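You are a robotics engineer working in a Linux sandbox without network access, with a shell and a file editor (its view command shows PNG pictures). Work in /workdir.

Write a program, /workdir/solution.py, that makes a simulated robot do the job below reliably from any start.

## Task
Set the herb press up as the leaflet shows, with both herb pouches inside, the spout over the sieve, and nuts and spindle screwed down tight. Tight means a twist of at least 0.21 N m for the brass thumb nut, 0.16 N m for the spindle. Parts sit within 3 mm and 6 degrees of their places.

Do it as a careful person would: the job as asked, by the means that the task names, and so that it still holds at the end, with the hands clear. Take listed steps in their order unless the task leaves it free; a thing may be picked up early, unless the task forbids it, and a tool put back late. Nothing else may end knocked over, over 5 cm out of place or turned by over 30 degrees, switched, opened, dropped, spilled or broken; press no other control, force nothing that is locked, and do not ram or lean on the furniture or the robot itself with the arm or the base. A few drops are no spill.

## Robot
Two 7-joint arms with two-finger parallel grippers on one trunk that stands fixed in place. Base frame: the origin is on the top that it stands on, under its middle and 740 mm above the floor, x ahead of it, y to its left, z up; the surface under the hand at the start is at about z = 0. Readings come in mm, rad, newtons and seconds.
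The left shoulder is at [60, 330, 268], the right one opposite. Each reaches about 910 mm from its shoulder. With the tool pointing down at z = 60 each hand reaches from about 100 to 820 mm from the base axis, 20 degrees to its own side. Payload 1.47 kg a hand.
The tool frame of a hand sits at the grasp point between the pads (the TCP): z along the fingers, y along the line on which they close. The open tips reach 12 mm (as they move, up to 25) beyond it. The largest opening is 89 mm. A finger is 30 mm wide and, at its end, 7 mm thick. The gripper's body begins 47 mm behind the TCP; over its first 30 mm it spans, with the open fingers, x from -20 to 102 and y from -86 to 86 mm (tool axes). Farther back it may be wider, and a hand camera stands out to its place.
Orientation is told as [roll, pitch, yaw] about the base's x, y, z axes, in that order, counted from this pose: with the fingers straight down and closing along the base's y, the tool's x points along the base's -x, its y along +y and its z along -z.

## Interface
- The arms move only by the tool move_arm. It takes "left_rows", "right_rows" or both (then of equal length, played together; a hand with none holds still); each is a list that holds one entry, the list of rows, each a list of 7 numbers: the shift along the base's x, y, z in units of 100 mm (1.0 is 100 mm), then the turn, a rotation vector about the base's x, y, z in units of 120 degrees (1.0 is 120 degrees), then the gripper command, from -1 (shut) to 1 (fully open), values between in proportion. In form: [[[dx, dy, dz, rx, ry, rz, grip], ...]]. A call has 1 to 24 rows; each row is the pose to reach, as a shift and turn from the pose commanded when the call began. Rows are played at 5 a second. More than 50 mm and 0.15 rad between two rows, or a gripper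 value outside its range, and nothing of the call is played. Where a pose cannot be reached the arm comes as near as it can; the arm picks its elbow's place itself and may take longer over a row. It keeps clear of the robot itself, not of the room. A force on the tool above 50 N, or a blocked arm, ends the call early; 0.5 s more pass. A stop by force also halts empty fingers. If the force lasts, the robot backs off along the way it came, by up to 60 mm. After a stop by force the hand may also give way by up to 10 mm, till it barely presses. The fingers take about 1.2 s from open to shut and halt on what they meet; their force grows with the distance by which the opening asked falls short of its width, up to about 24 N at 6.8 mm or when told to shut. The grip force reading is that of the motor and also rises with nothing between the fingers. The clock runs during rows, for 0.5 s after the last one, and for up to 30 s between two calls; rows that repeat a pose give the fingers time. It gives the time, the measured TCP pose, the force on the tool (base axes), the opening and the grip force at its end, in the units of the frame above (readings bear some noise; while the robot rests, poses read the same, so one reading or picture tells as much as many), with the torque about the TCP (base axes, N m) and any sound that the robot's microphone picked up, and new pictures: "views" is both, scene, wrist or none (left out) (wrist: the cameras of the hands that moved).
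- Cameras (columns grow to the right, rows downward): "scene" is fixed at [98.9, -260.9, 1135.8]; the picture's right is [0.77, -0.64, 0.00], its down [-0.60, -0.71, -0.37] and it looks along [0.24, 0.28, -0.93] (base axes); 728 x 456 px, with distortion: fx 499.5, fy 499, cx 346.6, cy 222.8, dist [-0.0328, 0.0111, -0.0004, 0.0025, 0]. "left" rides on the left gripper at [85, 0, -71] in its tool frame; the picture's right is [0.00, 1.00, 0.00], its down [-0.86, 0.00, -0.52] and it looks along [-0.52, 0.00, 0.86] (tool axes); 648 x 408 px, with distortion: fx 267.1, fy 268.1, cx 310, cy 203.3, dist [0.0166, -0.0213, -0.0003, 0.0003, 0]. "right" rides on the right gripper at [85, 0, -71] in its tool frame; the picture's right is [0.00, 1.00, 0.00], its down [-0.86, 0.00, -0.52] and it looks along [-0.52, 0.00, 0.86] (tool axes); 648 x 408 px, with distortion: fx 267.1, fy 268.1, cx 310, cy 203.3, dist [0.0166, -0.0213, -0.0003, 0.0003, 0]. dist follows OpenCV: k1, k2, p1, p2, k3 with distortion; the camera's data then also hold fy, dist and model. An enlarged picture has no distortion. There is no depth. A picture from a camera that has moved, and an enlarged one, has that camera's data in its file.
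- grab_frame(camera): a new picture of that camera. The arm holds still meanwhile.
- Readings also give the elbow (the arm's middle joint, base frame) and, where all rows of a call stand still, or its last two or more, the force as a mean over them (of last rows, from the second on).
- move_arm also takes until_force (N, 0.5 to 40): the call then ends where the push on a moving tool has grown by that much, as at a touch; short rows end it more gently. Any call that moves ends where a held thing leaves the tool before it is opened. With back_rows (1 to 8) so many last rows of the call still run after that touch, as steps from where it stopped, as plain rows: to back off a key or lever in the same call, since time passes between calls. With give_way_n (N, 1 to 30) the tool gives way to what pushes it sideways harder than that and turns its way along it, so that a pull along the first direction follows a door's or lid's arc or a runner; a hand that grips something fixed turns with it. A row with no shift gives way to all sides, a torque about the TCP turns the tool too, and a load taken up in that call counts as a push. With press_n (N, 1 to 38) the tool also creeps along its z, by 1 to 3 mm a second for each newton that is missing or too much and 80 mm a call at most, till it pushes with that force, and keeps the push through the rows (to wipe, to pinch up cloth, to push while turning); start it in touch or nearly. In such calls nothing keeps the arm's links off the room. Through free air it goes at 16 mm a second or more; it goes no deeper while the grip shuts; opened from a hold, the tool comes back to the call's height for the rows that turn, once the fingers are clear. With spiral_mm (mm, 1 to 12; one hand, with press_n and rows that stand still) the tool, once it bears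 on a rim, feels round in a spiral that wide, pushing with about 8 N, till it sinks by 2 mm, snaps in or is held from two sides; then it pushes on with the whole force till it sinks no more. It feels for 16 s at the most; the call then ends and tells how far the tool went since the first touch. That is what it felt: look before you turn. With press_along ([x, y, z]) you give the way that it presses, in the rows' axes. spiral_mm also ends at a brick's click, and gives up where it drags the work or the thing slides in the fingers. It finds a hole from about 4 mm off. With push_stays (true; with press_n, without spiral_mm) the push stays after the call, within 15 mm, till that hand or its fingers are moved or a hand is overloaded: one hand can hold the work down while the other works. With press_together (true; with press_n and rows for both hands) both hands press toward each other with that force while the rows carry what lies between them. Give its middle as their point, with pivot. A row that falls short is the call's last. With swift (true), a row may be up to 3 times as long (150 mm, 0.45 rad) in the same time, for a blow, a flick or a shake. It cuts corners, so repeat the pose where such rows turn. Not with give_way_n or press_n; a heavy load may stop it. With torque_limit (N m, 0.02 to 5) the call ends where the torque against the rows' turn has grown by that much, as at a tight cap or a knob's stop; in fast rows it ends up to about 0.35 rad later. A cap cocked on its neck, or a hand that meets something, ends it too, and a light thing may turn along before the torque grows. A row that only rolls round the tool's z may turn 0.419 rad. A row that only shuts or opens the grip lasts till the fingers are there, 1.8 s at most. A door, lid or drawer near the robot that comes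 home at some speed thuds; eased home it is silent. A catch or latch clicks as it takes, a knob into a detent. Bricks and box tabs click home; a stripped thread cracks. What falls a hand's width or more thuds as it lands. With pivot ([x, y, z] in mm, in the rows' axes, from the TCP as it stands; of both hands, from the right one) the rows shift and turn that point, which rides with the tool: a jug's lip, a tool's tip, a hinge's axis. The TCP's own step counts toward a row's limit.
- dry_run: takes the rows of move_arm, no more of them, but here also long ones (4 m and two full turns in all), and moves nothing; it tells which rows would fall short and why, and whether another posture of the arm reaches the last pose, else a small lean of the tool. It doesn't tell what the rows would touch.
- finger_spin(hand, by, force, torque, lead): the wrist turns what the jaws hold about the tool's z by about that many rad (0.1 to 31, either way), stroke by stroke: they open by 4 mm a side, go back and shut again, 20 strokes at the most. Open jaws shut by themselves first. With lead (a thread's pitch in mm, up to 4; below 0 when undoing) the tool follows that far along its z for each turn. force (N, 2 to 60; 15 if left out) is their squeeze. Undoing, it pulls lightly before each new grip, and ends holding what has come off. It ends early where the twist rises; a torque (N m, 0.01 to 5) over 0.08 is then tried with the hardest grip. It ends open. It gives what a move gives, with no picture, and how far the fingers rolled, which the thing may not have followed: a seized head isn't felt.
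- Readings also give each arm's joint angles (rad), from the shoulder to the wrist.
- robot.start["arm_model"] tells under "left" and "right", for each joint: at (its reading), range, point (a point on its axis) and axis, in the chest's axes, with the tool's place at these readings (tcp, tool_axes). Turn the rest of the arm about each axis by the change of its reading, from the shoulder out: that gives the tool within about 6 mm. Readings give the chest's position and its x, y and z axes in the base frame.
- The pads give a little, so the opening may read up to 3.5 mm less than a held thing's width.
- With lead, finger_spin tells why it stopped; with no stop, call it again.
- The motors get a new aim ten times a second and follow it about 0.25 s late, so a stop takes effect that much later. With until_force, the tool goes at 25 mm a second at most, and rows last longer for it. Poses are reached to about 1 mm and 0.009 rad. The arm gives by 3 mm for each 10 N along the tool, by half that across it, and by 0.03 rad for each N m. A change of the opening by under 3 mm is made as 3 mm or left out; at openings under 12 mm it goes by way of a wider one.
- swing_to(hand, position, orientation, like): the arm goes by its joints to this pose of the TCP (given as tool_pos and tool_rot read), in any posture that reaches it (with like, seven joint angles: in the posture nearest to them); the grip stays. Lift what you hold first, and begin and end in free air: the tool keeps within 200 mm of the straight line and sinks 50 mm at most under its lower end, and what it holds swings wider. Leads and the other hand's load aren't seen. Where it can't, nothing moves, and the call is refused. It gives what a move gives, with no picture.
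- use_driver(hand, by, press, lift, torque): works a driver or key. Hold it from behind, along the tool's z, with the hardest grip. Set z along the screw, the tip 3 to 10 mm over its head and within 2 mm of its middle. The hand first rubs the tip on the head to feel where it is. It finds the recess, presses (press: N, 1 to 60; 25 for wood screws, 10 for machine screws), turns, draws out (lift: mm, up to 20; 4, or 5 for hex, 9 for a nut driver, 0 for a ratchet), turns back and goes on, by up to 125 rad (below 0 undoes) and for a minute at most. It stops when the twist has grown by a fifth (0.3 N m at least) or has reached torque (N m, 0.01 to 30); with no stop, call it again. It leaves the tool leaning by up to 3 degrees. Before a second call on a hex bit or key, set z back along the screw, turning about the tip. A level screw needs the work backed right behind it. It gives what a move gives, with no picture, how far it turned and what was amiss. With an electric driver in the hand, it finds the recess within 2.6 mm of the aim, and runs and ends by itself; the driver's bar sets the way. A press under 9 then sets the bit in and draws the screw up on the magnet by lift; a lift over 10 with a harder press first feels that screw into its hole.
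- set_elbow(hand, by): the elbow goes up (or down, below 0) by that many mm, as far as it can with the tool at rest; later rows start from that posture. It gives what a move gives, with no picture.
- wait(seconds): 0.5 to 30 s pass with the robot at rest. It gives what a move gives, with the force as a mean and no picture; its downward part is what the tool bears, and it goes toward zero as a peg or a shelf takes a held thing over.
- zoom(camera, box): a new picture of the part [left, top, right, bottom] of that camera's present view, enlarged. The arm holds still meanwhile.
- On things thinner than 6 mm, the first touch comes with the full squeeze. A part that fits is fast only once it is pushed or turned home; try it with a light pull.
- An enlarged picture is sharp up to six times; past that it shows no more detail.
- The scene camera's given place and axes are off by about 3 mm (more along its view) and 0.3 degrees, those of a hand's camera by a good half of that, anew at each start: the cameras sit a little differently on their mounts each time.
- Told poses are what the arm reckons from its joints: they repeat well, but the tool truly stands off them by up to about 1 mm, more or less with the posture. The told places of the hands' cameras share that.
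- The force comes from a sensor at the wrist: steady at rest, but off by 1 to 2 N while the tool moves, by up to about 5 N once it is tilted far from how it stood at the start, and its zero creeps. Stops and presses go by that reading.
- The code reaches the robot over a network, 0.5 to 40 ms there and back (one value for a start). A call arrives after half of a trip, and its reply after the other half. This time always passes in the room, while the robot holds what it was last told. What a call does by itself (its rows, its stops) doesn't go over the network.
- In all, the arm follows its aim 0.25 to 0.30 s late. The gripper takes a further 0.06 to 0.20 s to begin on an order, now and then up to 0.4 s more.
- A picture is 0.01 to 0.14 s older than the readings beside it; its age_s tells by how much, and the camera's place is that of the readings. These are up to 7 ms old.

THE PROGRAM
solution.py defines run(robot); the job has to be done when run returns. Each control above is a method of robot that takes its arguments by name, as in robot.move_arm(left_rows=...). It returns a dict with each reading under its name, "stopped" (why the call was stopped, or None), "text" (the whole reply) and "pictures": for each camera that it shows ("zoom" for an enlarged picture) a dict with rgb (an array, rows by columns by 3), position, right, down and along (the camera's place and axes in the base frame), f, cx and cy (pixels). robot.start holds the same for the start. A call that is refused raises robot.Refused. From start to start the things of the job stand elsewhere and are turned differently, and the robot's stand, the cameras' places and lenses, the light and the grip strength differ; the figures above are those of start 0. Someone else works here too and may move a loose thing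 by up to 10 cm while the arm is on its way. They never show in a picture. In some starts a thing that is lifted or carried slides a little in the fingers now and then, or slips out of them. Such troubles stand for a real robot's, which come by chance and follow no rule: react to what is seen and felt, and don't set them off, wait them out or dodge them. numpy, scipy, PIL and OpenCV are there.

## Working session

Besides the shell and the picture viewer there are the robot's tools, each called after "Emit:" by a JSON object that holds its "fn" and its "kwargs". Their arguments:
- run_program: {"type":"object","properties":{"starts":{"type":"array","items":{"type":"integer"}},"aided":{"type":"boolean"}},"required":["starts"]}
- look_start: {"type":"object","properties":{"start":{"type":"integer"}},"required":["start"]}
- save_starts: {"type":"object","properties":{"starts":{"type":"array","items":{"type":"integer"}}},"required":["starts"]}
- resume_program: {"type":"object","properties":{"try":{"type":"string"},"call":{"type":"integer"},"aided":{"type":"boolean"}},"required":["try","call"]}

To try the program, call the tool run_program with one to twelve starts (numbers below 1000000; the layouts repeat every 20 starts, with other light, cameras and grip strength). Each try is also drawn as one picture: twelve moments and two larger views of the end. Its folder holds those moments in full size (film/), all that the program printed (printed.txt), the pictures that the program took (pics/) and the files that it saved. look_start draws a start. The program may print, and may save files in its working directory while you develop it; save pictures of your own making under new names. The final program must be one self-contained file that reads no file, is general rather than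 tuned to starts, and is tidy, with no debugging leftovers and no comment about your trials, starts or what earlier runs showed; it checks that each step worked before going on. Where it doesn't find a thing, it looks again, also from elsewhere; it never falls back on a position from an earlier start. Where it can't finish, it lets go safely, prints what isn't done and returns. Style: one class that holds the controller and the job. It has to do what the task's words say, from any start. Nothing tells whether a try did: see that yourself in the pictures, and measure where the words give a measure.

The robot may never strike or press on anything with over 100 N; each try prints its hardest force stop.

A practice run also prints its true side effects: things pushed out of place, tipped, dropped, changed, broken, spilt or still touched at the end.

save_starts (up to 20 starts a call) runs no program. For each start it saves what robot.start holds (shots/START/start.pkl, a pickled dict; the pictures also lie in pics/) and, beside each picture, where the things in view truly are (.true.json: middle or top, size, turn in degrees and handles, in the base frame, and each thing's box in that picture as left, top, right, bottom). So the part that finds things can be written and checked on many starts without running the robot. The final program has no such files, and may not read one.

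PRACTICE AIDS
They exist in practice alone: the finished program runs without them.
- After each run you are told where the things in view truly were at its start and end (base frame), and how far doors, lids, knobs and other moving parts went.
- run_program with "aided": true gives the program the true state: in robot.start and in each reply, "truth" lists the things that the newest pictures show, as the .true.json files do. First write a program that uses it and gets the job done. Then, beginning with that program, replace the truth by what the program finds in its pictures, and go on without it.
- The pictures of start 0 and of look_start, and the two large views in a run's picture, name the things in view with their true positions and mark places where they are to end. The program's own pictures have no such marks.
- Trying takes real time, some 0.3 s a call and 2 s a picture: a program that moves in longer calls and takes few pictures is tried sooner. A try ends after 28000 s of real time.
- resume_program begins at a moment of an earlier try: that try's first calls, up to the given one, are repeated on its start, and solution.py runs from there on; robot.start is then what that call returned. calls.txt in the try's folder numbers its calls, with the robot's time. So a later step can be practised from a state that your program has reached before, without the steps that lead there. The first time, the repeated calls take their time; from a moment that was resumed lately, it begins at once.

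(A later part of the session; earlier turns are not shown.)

```bash
cd /workdir && cat src/12_shapes.py src/14_steps.py
```

```text
def tipped(bounds, middle, tilt, roll=0.0):
    """The place of a thing that rests on the bench, rolled and then tipped by the tilt, with its middle over the origin."""
    axes = turn([0, -tilt, 0]) @ yawed(roll)
    return pose(axes, -(axes @ middle) * [1, 1, 0] - (bounds @ axes[2]).min() * UP) if tilt else np.eye(4)


def make_shape(solids, edges, sides=None, colour=None, patch=None, turns=0, tilts=(0,), perches=(), areas=(),
               middle=None, marks=None):
    """A thing's model, standing upright on the origin.

    solids hide and obstruct; edges, and the outlines of the round sides, are what pictures show of it;
    areas, if given, are points that look dark and points that look ribbed, each with what may cover them.
    Its colour shows along the patch. It looks the same after each whole turn / turns (0: after any turn).
    It can rest on the bench at the tilts (degrees, the usual one first), and on the wooden block at the perches.
    marks, if given, are edges that only one of its two faces has.
    """
    bounds = np.vstack([surface_points(solid, 10) for solid in solids])
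    middle = (bounds.min(0) + bounds.max(0)) / 2 if middle is None else middle
    rests = [tipped(bounds, middle, tilt, np.pi / 2 * (turns < 2)) for tilt in np.radians(tilts)]
    return Rec(solids=solids, edges=edges, sides=[s for s in solids if s.round] if sides is None else sides,
               colour=np.array(colour, float), patch=patch, turns=turns, perches=perches, areas=areas, middle=middle,
               marks=marks, bounds=bounds, rests=rests)


# Lowest and highest brightness, redness and yellowness, against the bench.
GREY = (-0.5, -0.08, -0.13), (0.8, 0.04, 0.04)
WHITE = (-0.05, -0.06, -0.10), (1.2, 0.05, 0.04)
BLACK = (-2.5, -0.10, -0.16), (-0.68, 0.05, 0.04)
RED = (-1.1, 0.45, -0.15), (0.2, 1.6, 0.25)
OLIVE = (-0.65, 0.06, 0.20), (0.05, 0.13, 0.36)
BRASS = (-0.8, 0.10, 0.55), (0.7, 0.32, 1.3)
GREEN = (-1.0, -0.55, 0.02), (-0.1, -0.22, 0.20)

POST_Y, BEAKER_X = 68.0, -79.4
SPOUT = pose(turn([0, np.pi / 2 + 0.19, 0]), [46, 0, 10])
LUGS = [pose(yawed(np.pi / 6 + k * np.pi / 3), [0, 0, 0]) for k in range(6)]
LOBES = [cylinder(5, (71.5, 86.5), 20.8 * np.cos(k * np.pi / 3), 20.8 * np.sin(k * np.pi / 3)) for k in range(6)]
SHANK = cylinder(5.5, (2, 71.5))
BOARD = pose(turn([0, 0.484, 0]), [0, 0, 0])

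# What to keep clear of, from the press: the back wall, the left wall, the display stand and its steps.
ROOM = [box((353, 900), (-2000, 2000), (0, 2000)), box((-2000, 900), (600, 1200), (0, 2000)),
        box((-130, 110), (-1500, -488), (0, 22)), box((80, 110), (-1500, -488), (0, 90)),
        box((-130, 110), (-1500, -545), (0, 160))]

FIXTURES = {"leaflet": Rec(near=(150, -270, 0), reach=(60, 90, 0)), "block": Rec(near=(90, -290, 0), reach=(45, 45, 0))}


def raised(height):
    return pose(np.eye(3), height * UP)


SHAPES = {
    "frame": make_shape(
        [box((-110, 55), (-88, 88), (0, 12)), cylinder(47.3, (12, 64.5)), cylinder(52, (57, 69), bore=48),
         cylinder(27, (12, 18), x=BEAKER_X, bore=24),
         *(cylinder(radius, zs, y=y) for y in (POST_Y, -POST_Y) for radius, zs in ((8, (12, 165)), (3.8, (165, 190))))],
        [ring(52.1, 68.9), ring(48.4, 68.9), ring(47.2, 64.9), *(rectangle((-110, 55), (-88, 88), z) for z in (2.3, 12)),
         ring(27, 17.8, x=BEAKER_X), ring(24.1, 17.6, x=BEAKER_X), ring(23.1, 14.1, x=BEAKER_X),
         *(ring(radius, z, y=y) for y in (POST_Y, -POST_Y) for radius, z in ((8, 165), (3, 190)))],
        sides=[cylinder(radius, zs, y=y) for y in (POST_Y, -POST_Y) for radius, zs in ((8, (30, 165)), (3.8, (167, 188)))],
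        colour=GREEN, patch=ring(40, 64), turns=1),
    "block": make_shape(
        [box((-20, 20), (-25, 125), (0, 30))],
        [ring(7, 30), *(rectangle((-20, 20), (-25, 125), z) for z in (0, 29.5)),
         *(line((x, y, 0), (x, y, 30)) for x in (-20, 20) for y in (-25, 125))]),
    "leaflet": make_shape(
        [box((0, 3), (-210, 210), (0, 300), BOARD), box((60, 200), (-210, 210), (0, 110))],
        [apply(BOARD, line((0, y0, z0), (0, y1, z1))) for y0, z0, y1, z1 in
         ((-210, 3.5, 0, 3.5), (0, 3.5, 210, 3.5), (-210, 3, -210, 150), (210, 3, 210, 150),
          (-84, 14, -84, 85), (-157, 14, -157, 85), (-84, 85, -157, 85))]),
    "beaker": make_shape(
        [cylinder(22, (0, 36), bore=19.3), cylinder(20, (0, 2.5))], [ring(22, 36), ring(19.3, 36), ring(22, 2), ring(20.6, 0)],
        sides=[cylinder(22, (0, 36))], colour=WHITE, patch=ring(20.6, 36), tilts=(0, 90, 180)),
    "sieve": make_shape(
        [cylinder(23.4, (9, 21), bore=20.8), cylinder(20.8, (9, 12), bore=15.4), cylinder(17.5, (0, 9))],
        [ring(23.4, 21), ring(20.8, 21), ring(23.4, 9.9), ring(15.4, 12), ring(17.2, 0), ring(15.8, 0)],
        sides=[cylinder(23.4, (9, 21))],
        colour=RED, patch=ring(22, 21), tilts=(0, 90, 180)),
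    "pan": make_shape(
        [cylinder(46, (0, 24), bore=43.25), cylinder(43.25, (0, 3)), cylinder(4, (0, 31), frame=SPOUT)],
        [ring(45.95, 24), ring(43.3, 24), ring(46, 0.5), ring(2.9, 9.3), apply(SPOUT, ring(4, 31)),
         *(apply(lug, rectangle((31, 34), (-3.5, 3.5), 8.2)) for lug in LUGS)],
        sides=[cylinder(46, (0, 24))] + 3 * [cylinder(4, (2, 31), frame=SPOUT)],
        colour=GREY, patch=ring(44.6, 24), turns=1, tilts=(0, 180), marks=ring(43.3, 24)),
    "disc": make_shape(
        [cylinder(24.5, (0, 9), bore=3.6)], [ring(24.4, 8.8), ring(24.45, 1), ring(3.6, 8.9)],
        colour=BLACK, patch=ring(21, 9), tilts=(0, 90, 180), marks=np.hstack([ring(r, 9) for r in (10.8, 15.8, 20.8)])),
    "sleeve": make_shape(
        [cylinder(29, (0, 62), bore=25.9)], [ring(29, 62), ring(25.9, 62), ring(29, 0.2)],
        colour=GREY, patch=ring(27.3, 62), tilts=(0, 90)),
    "pouch": make_shape(
        [cylinder(22.9, (3, 18))], [ring(22.3, 18), ring(22.6, 3)], colour=OLIVE, patch=ring(18, 20), tilts=(0, 90)),
    "plunger": make_shape(
        [cylinder(25, (0, 7.5)), cylinder(11, (7.5, 36))], [ring(25, 7.5), ring(25, 0.8), ring(10.3, 36)],
        colour=WHITE, patch=ring(20, 7.5), tilts=(0, 116.5, 180)),
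    "crossbar": make_shape(
        [box((-14, 14), (-85, 85), (0, 16))],
        [ring(12.1, 16), *(ring(radius, z, y=y) for radius, y in ((6.35, 0), (4.5, POST_Y), (4.5, -POST_Y)) for z in (0, 16)),
         *(rectangle((-14, 14), (-85, 85), z) for z in (0, 16)),
         *(line((x, y, 0), (x, y, 16)) for x in (-14, 14) for y in (-85, 85))],
        colour=GREEN, patch=ring(15, 16), turns=2, tilts=(0, 90, 180)),
    "nut": make_shape(
        [cylinder(14.7, (5, 16), bore=4.35), cylinder(9, (0, 5), bore=4.35)],
        [ring(14.35, 15.8), ring(14.7, 5.2), ring(4.35, 16), ring(9, 0)], marks=ring(9, 0),
        sides=[cylinder(14.7, (5, 15))], colour=BRASS, patch=ring(11, 16), tilts=(0, 90, 180), perches=(raised(30),)),
    "spindle": make_shape(
        [SHANK, cylinder(21.3, (71.5, 86.5)), *LOBES], [ring(23.4, 86.5, lobes=2.2), ring(23.6, 71.2, lobes=2.2)] + 2 * [ring(5.3, 1)],
        sides=[SHANK, *LOBES], colour=BLACK, patch=ring(11, 79), turns=1,
        areas=((np.vstack([ring(21.5, z, lobes=2)[0, ::2] for z in (71, 87)]), []),
               (line((0, 0, 0), (0, 0, 56))[0], [cylinder(23, (70, 88))])),
        tilts=(90, 76, 180), perches=(raised(4),), middle=79 * UP),
}

# From close by the disc's grooves show, and from the side the crests of the spindle's thread.
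SHAPES["grooved"] = Rec(**{**vars(SHAPES["disc"]), "edges": [*SHAPES["disc"].edges, SHAPES["disc"].marks]})
SHAPES["threaded"] = make_shape(
    SHAPES["spindle"].solids,
    [ring(23, 86.55, lobes=2.4), ring(23, 71.15, lobes=2.4), ring(4.1, 0.15), *(ring(5.9, 4 + 3.97 * k) for k in range(16))],
    sides=SHAPES["spindle"].sides, areas=SHAPES["spindle"].areas, turns=1, tilts=range(76, 93, 2), middle=79 * UP)



def close_up(kind):
    return "grooved" if kind == "disc" else kind


def patch_of(kind, place):
    """Points at which a thing at that place shows its colour, whichever way it heads."""
    shape = SHAPES[kind]
    return apply(place, shape.patch[0] if abs(place[2, 2]) > 0.9 or kind == "spindle" else ring(4, 0)[0] + shape.middle)


def swivelled(shape, place, angles):
    """The place turned by each of the angles about the vertical through the shape's middle."""
    middle = apply(place, shape.middle)
    return [pose(yawed(angle), middle - yawed(angle) @ middle) @ place for angle in angles]


def turned_over(shape, place):
    return place @ pose(np.diag([1.0, -1.0, -1.0]), 2 * shape.middle * UP)


def likely_spots(shot, kind, rest, spots):
    """The spots where the picture has the colour and some edges of this kind of thing resting so, the likeliest first."""
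    shape, patch, standing = SHAPES[kind], patch_of(kind, rest), abs(rest[2, 2]) > 0.9
    patch, spots = patch[::len(patch) // 12], spots[in_view(shot, spots + patch.mean(0))]
    for points, least in ((patch[::3], 0.2), (patch, 0.5)):
        scores = colour_score(shot, shape, points + spots[:, None]) if len(spots) else np.zeros(0)
        spots, scores = spots[scores > least], scores[scores > least]
    if len(spots) and kind != "spindle":
        if standing:
            rim = shape.edges[0] if rest[2, 2] > 0 else min(shape.edges, key=lambda edge: edge[0, 0, 2])
            lines = edge_score(shot, apply(rest, rim[:, ::2]), spots, 1.2)
        else:
            around = apply(rest, shape.middle) + grid((27, 27, 0), 6)
            lines = 4 * sample(cv2.GaussianBlur(shot.areas[1], (0, 0), 3), project(shot, around + spots[:, None])).mean(1)
        spots, scores = spots[lines > 0.15], (scores + lines)[lines > 0.15]
    while len(spots):
        gaps = np.linalg.norm(spots - spots[scores.argmax()], axis=1)
        spot = spots[(gaps < 22) & (scores > scores.max() - 0.12)].mean(0)
        yield spot
        left = gaps > 30 if standing or kind == "spindle" else np.linalg.norm(spots - spot, axis=1) > 23
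        spots, scores = spots[left], scores[left]


def rated(shot, kind, place, screens):
    """A sighting, scored by its edges, its colour and how much of it is in view."""
    score, share = judge(shot, SHAPES[kind], place, screens)
    tint = colour_score(shot, SHAPES[kind], patch_of(kind, place)[None])[0]
    return Rec(kind=kind, place=place, eye=shot.camera[:3, 3], propped=False,
               score=(share > 0.5) * score * min(1, 0.5 + 0.7 * tint) * (0.6 + 0.4 * share))


def sightings(shot, kind, rest, spots, screens):
    """Where the picture shows something like this kind of thing, resting so on one of the spots."""
    shape, found, standing = SHAPES[kind], [], abs(rest[2, 2]) > 0.9
    heads, tumbled = shape.turns or not standing, not standing and kind != "spindle"
    for spot in itertools.islice(likely_spots(shot, kind, rest, spots), 9 if tumbled else 4):
        if not in_view(shot, patch_of(kind, rest) + spot, screens).any():
            continue
        near = [solid for solid in screens if hidden([solid], spot[None], shot.camera[:3, 3], 130)[0]]
        starts = [[shifted(rest, spot)]]
        if heads:
            angles = np.arange(0, 2 * np.pi / (6 if standing and kind == "spindle" else heads), 0.09)
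            reach = 12 if kind == "spindle" else 3 if standing else 24
            starts = [search(shot, shape, [pose(yawed(a), spot) @ rest for a in fan], (reach, reach, 0), 3,
                             near if shape.areas else ()) for fan in np.array_split(angles, 5 if tumbled else 1)]
            starts = [swivelled(shape, start, np.arange(-0.075, 0.08, 0.025)) for start in starts]
        for guesses in starts:
            place, tilt = search(shot, shape, guesses, (6, 6, 0), 1.5, near), 0.1 if kind == "spindle" else 0.002
            place = fit([shot], shape, place, (5, 5, 0.7, tilt, tilt, 0.1 if heads else 1e-4), near)
            found.append(rated(shot, kind, place, near))
    return found


def without_edges(shot, things):
    """The shot with the edges of known things (pairs of shape and place) wiped out."""
    wiped, solids = np.ones(shot.size[::-1], np.float32), [solid for shape, place in things for solid in placed(place, shape.solids)]
    for shape, place in things:
        points = apply(place, visible_edges(shot, shape, place)[0][0])
        for point in points[~hidden(solids, points, shot.camera[:3, 3], -1.5)]:
            radius = 1.7 * shot.focal / np.linalg.norm(point - shot.camera[:3, 3])
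            cv2.circle(wiped, np.round(project(shot, point)).astype(int), round(radius), 0, -1)
    field = shot.field(0) * wiped[..., None]
    return Rec(**{**vars(shot), "field": functools.cache(lambda spread: cv2.GaussianBlur(field, (0, 0), max(spread, 0.1)))})


def reliefs(solids, centre):
    """Maps of the height round the centre, 2 mm to a pixel: of the flat solids, with the tall ones, with those on top."""
    ground, maps = grid((220, 220, 0), 2) + centre, np.zeros((3, 221 * 221), np.float32)
    for solid in solids:
        low, high = np.sort(surface_points(solid, 1000)[:, 2])[[0, -1]]
        first = 0 if high < 20 else 1 if low < 160 else 2
        under = (distance_to(solid, ground + solid.frame[2, 3] * UP) < 2.5) & (high < 260)
        maps[first:] = np.maximum(maps[first:], high * under)
    return [heights.reshape(221, 221).T.copy() for heights in maps]


def propped_sightings(views, kind, centre, screens):
    """Rough places near the centre where the views show this kind of thing lying at any angle on or against the screens."""
    shape, maps, spots, cells = SHAPES[close_up(kind)], reliefs(screens, centre), grid((120, 120, 0), 3), {}
    spots = spots[sample(cv2.dilate(maps[2], np.ones((27, 27))), spots[None, :, :2] / 2 + 110)[0] > 0]
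    for axes in (yawed(a) @ turn([0, tilt, 0]) for tilt in np.linspace(0, np.pi, 13)
                 for a in np.linspace(0, 2 * np.pi, max(1, round(24 * np.sin(tilt))), endpoint=False)):
        place = pose(axes, centre - axes @ shape.middle)
        outline, patch = apply(place, shape.bounds) - centre, patch_of(kind, place)
        heights = [(sample(relief, (spots[:, None] + outline)[..., :2] / 2 + 110) - outline[:, 2]).max(1) for relief in maps]
        shifts = np.unique(np.vstack([spots + height[:, None] * UP for height in heights]), axis=0)
        shifts = shifts[sample(maps[1], shifts[None, :, :2] / 2 + 110)[0] < shifts[:, 2]]
        shifts = shifts[(shifts[:, 2] + outline[:, 2].min() > 1) | (abs(axes[2, 2]) < 0.99)]
        tints = [colour_score(view, shape, patch[::len(patch) // 6] + shifts[:, None]) for view in views]
        shifts = shifts[best_two(tints) > 0.3]
        if len(shifts):
            edges = [visible_edges(view, shape, shifted(place, shifts.mean(0)), whole=True)[0] for view in views]
            scores = best_two([edge_score(view.wiped, apply(place, some[:, ::1 + some.shape[1] // 70]), shifts, 1.2)
                               for view, some in zip(views, edges)])
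            order = np.argsort(-scores)
            for cell, first in zip(*np.unique((shifts[order] + 30) // 60 @ [1, 10, 100], return_index=True)):
                best = order[first]
                cells.setdefault(cell, []).append(Rec(kind=kind, place=shifted(place, shifts[best]), score=scores[best], propped=True))
    return surest([start for starts in cells.values() for start in surest(starts, 6)], 30)


def surest(sightings, count):
    return sorted(sightings, key=lambda sighting: -sighting.score)[:count]


def best_two(scores):
    return np.sort(scores, axis=0)[-2:].mean(0)


def confirmed(views, sighting, screens):
    """The sighting as views from several sides bear it out."""
    kind, place = close_up(sighting.kind), sighting.place
    shape = SHAPES[kind]
    for again in (True, False) if sighting.propped else ():
        place = fit(views, shape, place, (3, 3, 3, 0.1, 0.1, 0.1), screens)
        if again and shape.turns == 1:
            rolls = np.arange(0, 2 * np.pi / (6 if kind == "spindle" else 1), 0.09)
            place = max((place @ pose(yawed(a), (0, 0, 0)) for a in rolls),
                        key=lambda place: sum(judge(view, shape, place, screens)[0] for view in views))
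    scores = []
    for view in views:
        seen = fit([view], shape, place, (0.7, 0.7, 0.2, 0.002, 0.002, 0.01), screens)
        scores.append(min(rated(view, kind, seen, screens).score, 1.4 * rated(view.wiped, kind, seen, screens).score))
    return Rec(kind=sighting.kind, place=place, eye=views[-1].camera[:3, 3], propped=sighting.propped,
               score=best_two(scores) - 0.04 * sighting.propped)


def collar_shows(views, place):
    """How well the views bear out the brass collar on the top of a crossbar that lies so; below 0 if it is missing."""
    points, score = apply(place, ring(9.3, 17)[0]), 0.0
    for view in views:
        if in_view(view, points, placed(place, SHAPES["crossbar"].solids)).all():
            facing = (view.camera - place)[:3, 3] @ place[:3, 2]
            score += facing * (sample(view.colour, project(view, points[None] - place[:3, 2]))[..., 2].mean() - 0.27)
    return score


def overlaps(sighting, kind, place):
    """Whether the sighting lay inside a thing of that kind at that place, or mostly on it as its camera saw it."""
    rays = apply(sighting.place, SHAPES[sighting.kind].patch[0]) - sighting.eye
    ground = sighting.eye - rays * sighting.eye[2] / rays[:, 2:]
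    solids = [Rec(**{**vars(solid), "bore": 0}) for solid in placed(place, SHAPES[kind].solids)]
    middle = apply(sighting.place, SHAPES[sighting.kind].middle) * [1, 1, 0] + (place[2, 3] + 3) * UP
    return hidden(solids, ground, sighting.eye, 3).mean() > 0.5 or min(distance_to(s, middle) for s in solids) < 5


def kind_of(name):
    return name.split()[0]




def at(x, y, z, yaw=0.0):
    return pose(yawed(yaw), (x, y, z))


def twists(count):
    return [at(0, 0, 0, 2 * np.pi * k / count) for k in range(count)]


# How parts are held: the width between the fingers, how far over the part's foot their tips stay, by how much
# they open to let go, and in how many ways round its axis the part is the same to them.
HOLDS = {kind: Rec(width=width, tip=tip, release=release, twists=twists(count))
         for kind, (width, tip, release, count) in {
             "beaker": (44, 17, 11, 18), "sieve": (46.8, 10.5, 11, 18), "pan": (5, 11.2, 11, 1),
             "disc": (49, 4, 4.5, 18), "sleeve": (58, 38, 11, 18), "pouch": (46.2, 9, 11, 18),
             "plunger": (22, 19, 11, 18), "crossbar": (28, 2.5, 11, 2), "nut": (29.4, 4.5, 11, 18),
             "spindle": (46, 71, 14, 6)}.items()}


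# Where a part can be gripped when it does not stand: heights on its axis, each with the part's width there.
WAISTS = {"beaker": ((18, 44), (9, 44), (27, 44)), "sieve": ((15, 46.8), (11.5, 46.8)), "disc": ((4.5, 49), (1, 49), (7, 49)),
          "sleeve": ((31, 58), (45, 58), (17, 58)), "pouch": ((10, 46.2),), "plunger": ((25, 22), (31, 22), (4, 50)),
          "nut": ((10.5, 29.4), (7.5, 29.4), (13.5, 29.4)), "spindle": ((79, 50), (49, 11)),
          "pan": ((5.8, 8),), "crossbar": ((8, 28),)}

# The pan is turned over by its spout and the crossbar by one end, not about their own axes.
HANDLES = {"pan": [at(67.6, 0, 0, yaw) for yaw in (0, np.pi)],
           "crossbar": [at(0, 45, 0, yaw) for yaw in (np.pi / 2, -np.pi / 2)]}


def upright_grasps(kind, tilts=(0.0,)):
    """Grasps on a part that stands upright, with the tool leaning by the tilts about the closing line."""
    hold, grasps = HOLDS[kind], []
    if kind == "pan":
        spots = [at(0, 0, 0, a) @ at(0, side, 0) for a in np.arange(0, 6.2, np.pi / 8) for side in (44, -44)]
        spots = [spot for spot in spots if spot[0, 3] < 30]
    else:
        spots = [at(0, 0, 0, np.pi / 2 if kind == "crossbar" else 0)]
    for spot, tilt in itertools.product(spots, tilts):
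        corner = 0 if kind == "pan" else np.clip(45 * tilt, -9, 9)     # leaning fingers grip near their lower corner
        edge = pose(turn([0, tilt, 0]), (hold.tip + (15 - abs(corner)) * abs(np.sin(tilt))) * UP)
        tool = spot @ edge @ pose(DOWNWARD, (-corner, 0, tip_reach(hold.width)))
        grasps.append(Rec(tool=tool, width=hold.width, cost=6 * abs(tilt)))
    return grasps


def slant_grasp(height, width, slant, cost, depth=10.0, corner=0.0):
    """A grasp across a round part, the fingers pointing by the slant away from its foot.

    That height of the part's axis lies so deep between the pads, and so far from their middle toward a corner.
    """
    tool = pose(turn([0, slant, 0]), height * UP) @ pose(DOWNWARD, (0, 0, 0)) @ at(-corner, 0, depth - tip_reach(width))
    return Rec(tool=tool, width=width, cost=cost)


def pinches(height, width, short, rolls):
    """Grasps across a flat part's faces, from its edge, with the tips so far short of its axis."""
    return [Rec(tool=at(0, 0, height, roll) @ pose(turn([0, -np.pi / 2, 0]), (short + tip_reach(width), 0, 0))
                @ at(0, 0, 0, side), width=width, cost=1.5 + abs(roll)) for roll in rolls for side in (np.pi / 2, -np.pi / 2)]


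# The lying spindle is stood up by its knob's rim. Where the rim has no room beside it, it is pinched by its faces,
# and so is the crossbar when it lies on its side.
KNOB_GRASPS = [slant_grasp(*WAISTS["spindle"][0], side * slant, rank + 2 * (side > 0))
               for rank, slant in enumerate((0.8, 1.0, 0.6, 1.2)) for side in (1, -1)]
PINCHES = {"spindle": pinches(79, 15, 9, (0, 0.3, -0.3)), "crossbar": pinches(8, 16, 5, (0,))}


@functools.cache
def turning_grasps(kind):
    """All slanting grasps that leave a part free of the hand's body; the less firm, the higher their cost."""
    grasps = []
    for (rank, (height, width)), (depth, corner), handle in itertools.product(
            enumerate(WAISTS[kind]), ((10, 0), (8, 7), (8, -7), (5, 10), (5, -10)), HANDLES.get(kind, [np.eye(4)])):
        for slant in np.radians(np.arange(-170, 180, 10)):
            top_heavy = kind == "spindle" and rank > 0
            grasp = slant_grasp(height, width, slant, 0.5 * rank + 0.02 * corner ** 2 + 7 * top_heavy, depth, corner)
            grasp.tool = handle @ grasp.tool
            points = apply(grasp.tool, np.vstack(hand_points(round(width + 6))))
            if min(distance_to(solid, points).min() for solid in SHAPES[kind].solids) > 2:
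                grasps.append(grasp)
    return grasps + PINCHES.get(kind, [])


def grasps_between(kind, place, rest):
    """For each width of the part, the best grasps with which it can be taken as it lies and laid down in that rest."""
    ends = [[end @ twist for twist in twists_of(kind, end)[:2]] for end in (place, rest)]

    def cost(grasp):
        tools = [[way @ grasp.tool for way in end] for end in ends]
        return grasp.cost + sum(min([(np.pi - lean(tool)) ** 2 for tool in end if from_above(tool, grasp.width)],
                                    default=np.inf) for end in tools)

    grasps = sorted((grasp for grasp in turning_grasps(kind) if cost(grasp) < np.inf), key=cost)
    return [[grasp for grasp in grasps if grasp.width == width][:10] for width in dict.fromkeys(g.width for g in grasps)]


# Leans in which parts are let go: the tilt, by how many quarters they are rolled first, and the gap under them.
LEANS = {"pan": [(0.3, 0, 4), (0.8, 0, 1), (1.0, 0, 1), (1.15, 0, 1)], "disc": [(0.3, 1, 4), (1.2, 1, 20)],
         "crossbar": [(0.3, 1, 4), (0.78, 0, 1), (0.8, 1, 1), (1.0, 1, 1), (1.15, 1, 1)]}


def landings(kind):
    """The ways to lay a part down, the nearest to its usual one first. From a lean it settles upright."""
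    shape = SHAPES[kind]
    if kind == "spindle":
        return shape.rests[:1]
    leans = [shifted(tipped(shape.bounds, shape.middle, tilt, np.pi / 2 * quarters), gap * UP)
             for tilt, quarters, gap in LEANS.get(kind, [(0.3, 1, 4)])]
    return shape.rests[:1] + leans + [shifted(rest, 4 * UP) for rest in shape.rests[1:]]


def from_above(tool, width):
    """Whether the hand at this pose points down rather than sideways and stays off the bench."""
    heights = [points @ tool[2, :3] + tool[2, 3] for points in hand_points(round(width))]
    return lean(tool) > 1.9 and min(map(np.min, heights[:4])) > 1 and min(map(np.min, heights[4:])) > 4


def twists_of(kind, place):
    """The turns about its axis in which a part can be gripped: a lying one only with the fingers side by side."""
    if abs(place[2, 2]) > 0.98 or kind in HANDLES:
        return HOLDS[kind].twists
    return [at(0, 0, 0, np.arctan2(place[2, 1], place[2, 0]) + half) for half in (0, np.pi)]


def make_step(seat, mouth, slack, support, ways=18, drop=0.0, aside=0.0, base="frame", thread=None):
    """Where a part goes, from the base, in so many ways round its axis.

    Its foot meets the support at the height of the mouth. It is let go drop over its seat, or up to slack higher.
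    While its seat is sighted it waits aside by so much.
    """
    return Rec(seat=seat, seats=[seat @ twist for twist in twists(ways)], depth=mouth - seat[2, 3] - drop,
               slack=slack, support=support, drop=drop, aside=aside, base=base, thread=thread)


# A thread's pitch, the twist to tighten it with, and from what height over its seat the part may begin to bear.
NUT_THREAD = Rec(pitch=1.25, torque=0.28, bears=0.8)
SPINDLE_THREAD = Rec(pitch=4.0, torque=0.23, bears=3.0)

# Sideways shifts with which a part is tried on its seat.
PECKS = np.array([np.zeros(3)] + [yawed(k * np.pi / 3)[0] for k in (0, 3, 1, 4, 2, 5)])
HOVER = 24.0
STEPS = {
    "beaker": make_step(at(BEAKER_X, 0, 14.5), 18, 1.8, "frame", aside=-15),
    "sieve": make_step(at(BEAKER_X, 0, 41), 50.5, 3, "beaker", aside=-15),
    "pan": make_step(at(0, 0, 65.2, np.pi), 69, 2.2, "frame", ways=1),
    "disc": make_step(at(0, 0, 69.2), 75.5, 1.8, "pan", drop=2.6),
    "sleeve": make_step(at(0, 0, 69.5), 78.5, 3, "disc"),
    "pouch 1": make_step(at(0, 0, 78.6), 131.5, 2, "sleeve", drop=47),
    "pouch 2": make_step(at(0, 0, 98.6), 131.5, 2, "sleeve", drop=27),
    "plunger": make_step(at(0, 0, 118.6), 131.5, 5, "sleeve"),
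    "crossbar": make_step(at(0, 0, 165), 190, 2.5, "frame", ways=2, aside=45),
    "nut 1": make_step(at(0, -POST_Y, 181), 190, 3, "frame", drop=7, thread=NUT_THREAD),
    "nut 2": make_step(at(0, POST_Y, 181), 190, 3, "frame", drop=7, thread=NUT_THREAD),
    "spindle": make_step(at(0, 0, 156), 183, 6, "crossbar", drop=21, thread=SPINDLE_THREAD),
}
INTO_HOLE = make_step(at(0, 0, 4), 30, 8, "block", base="block")
```

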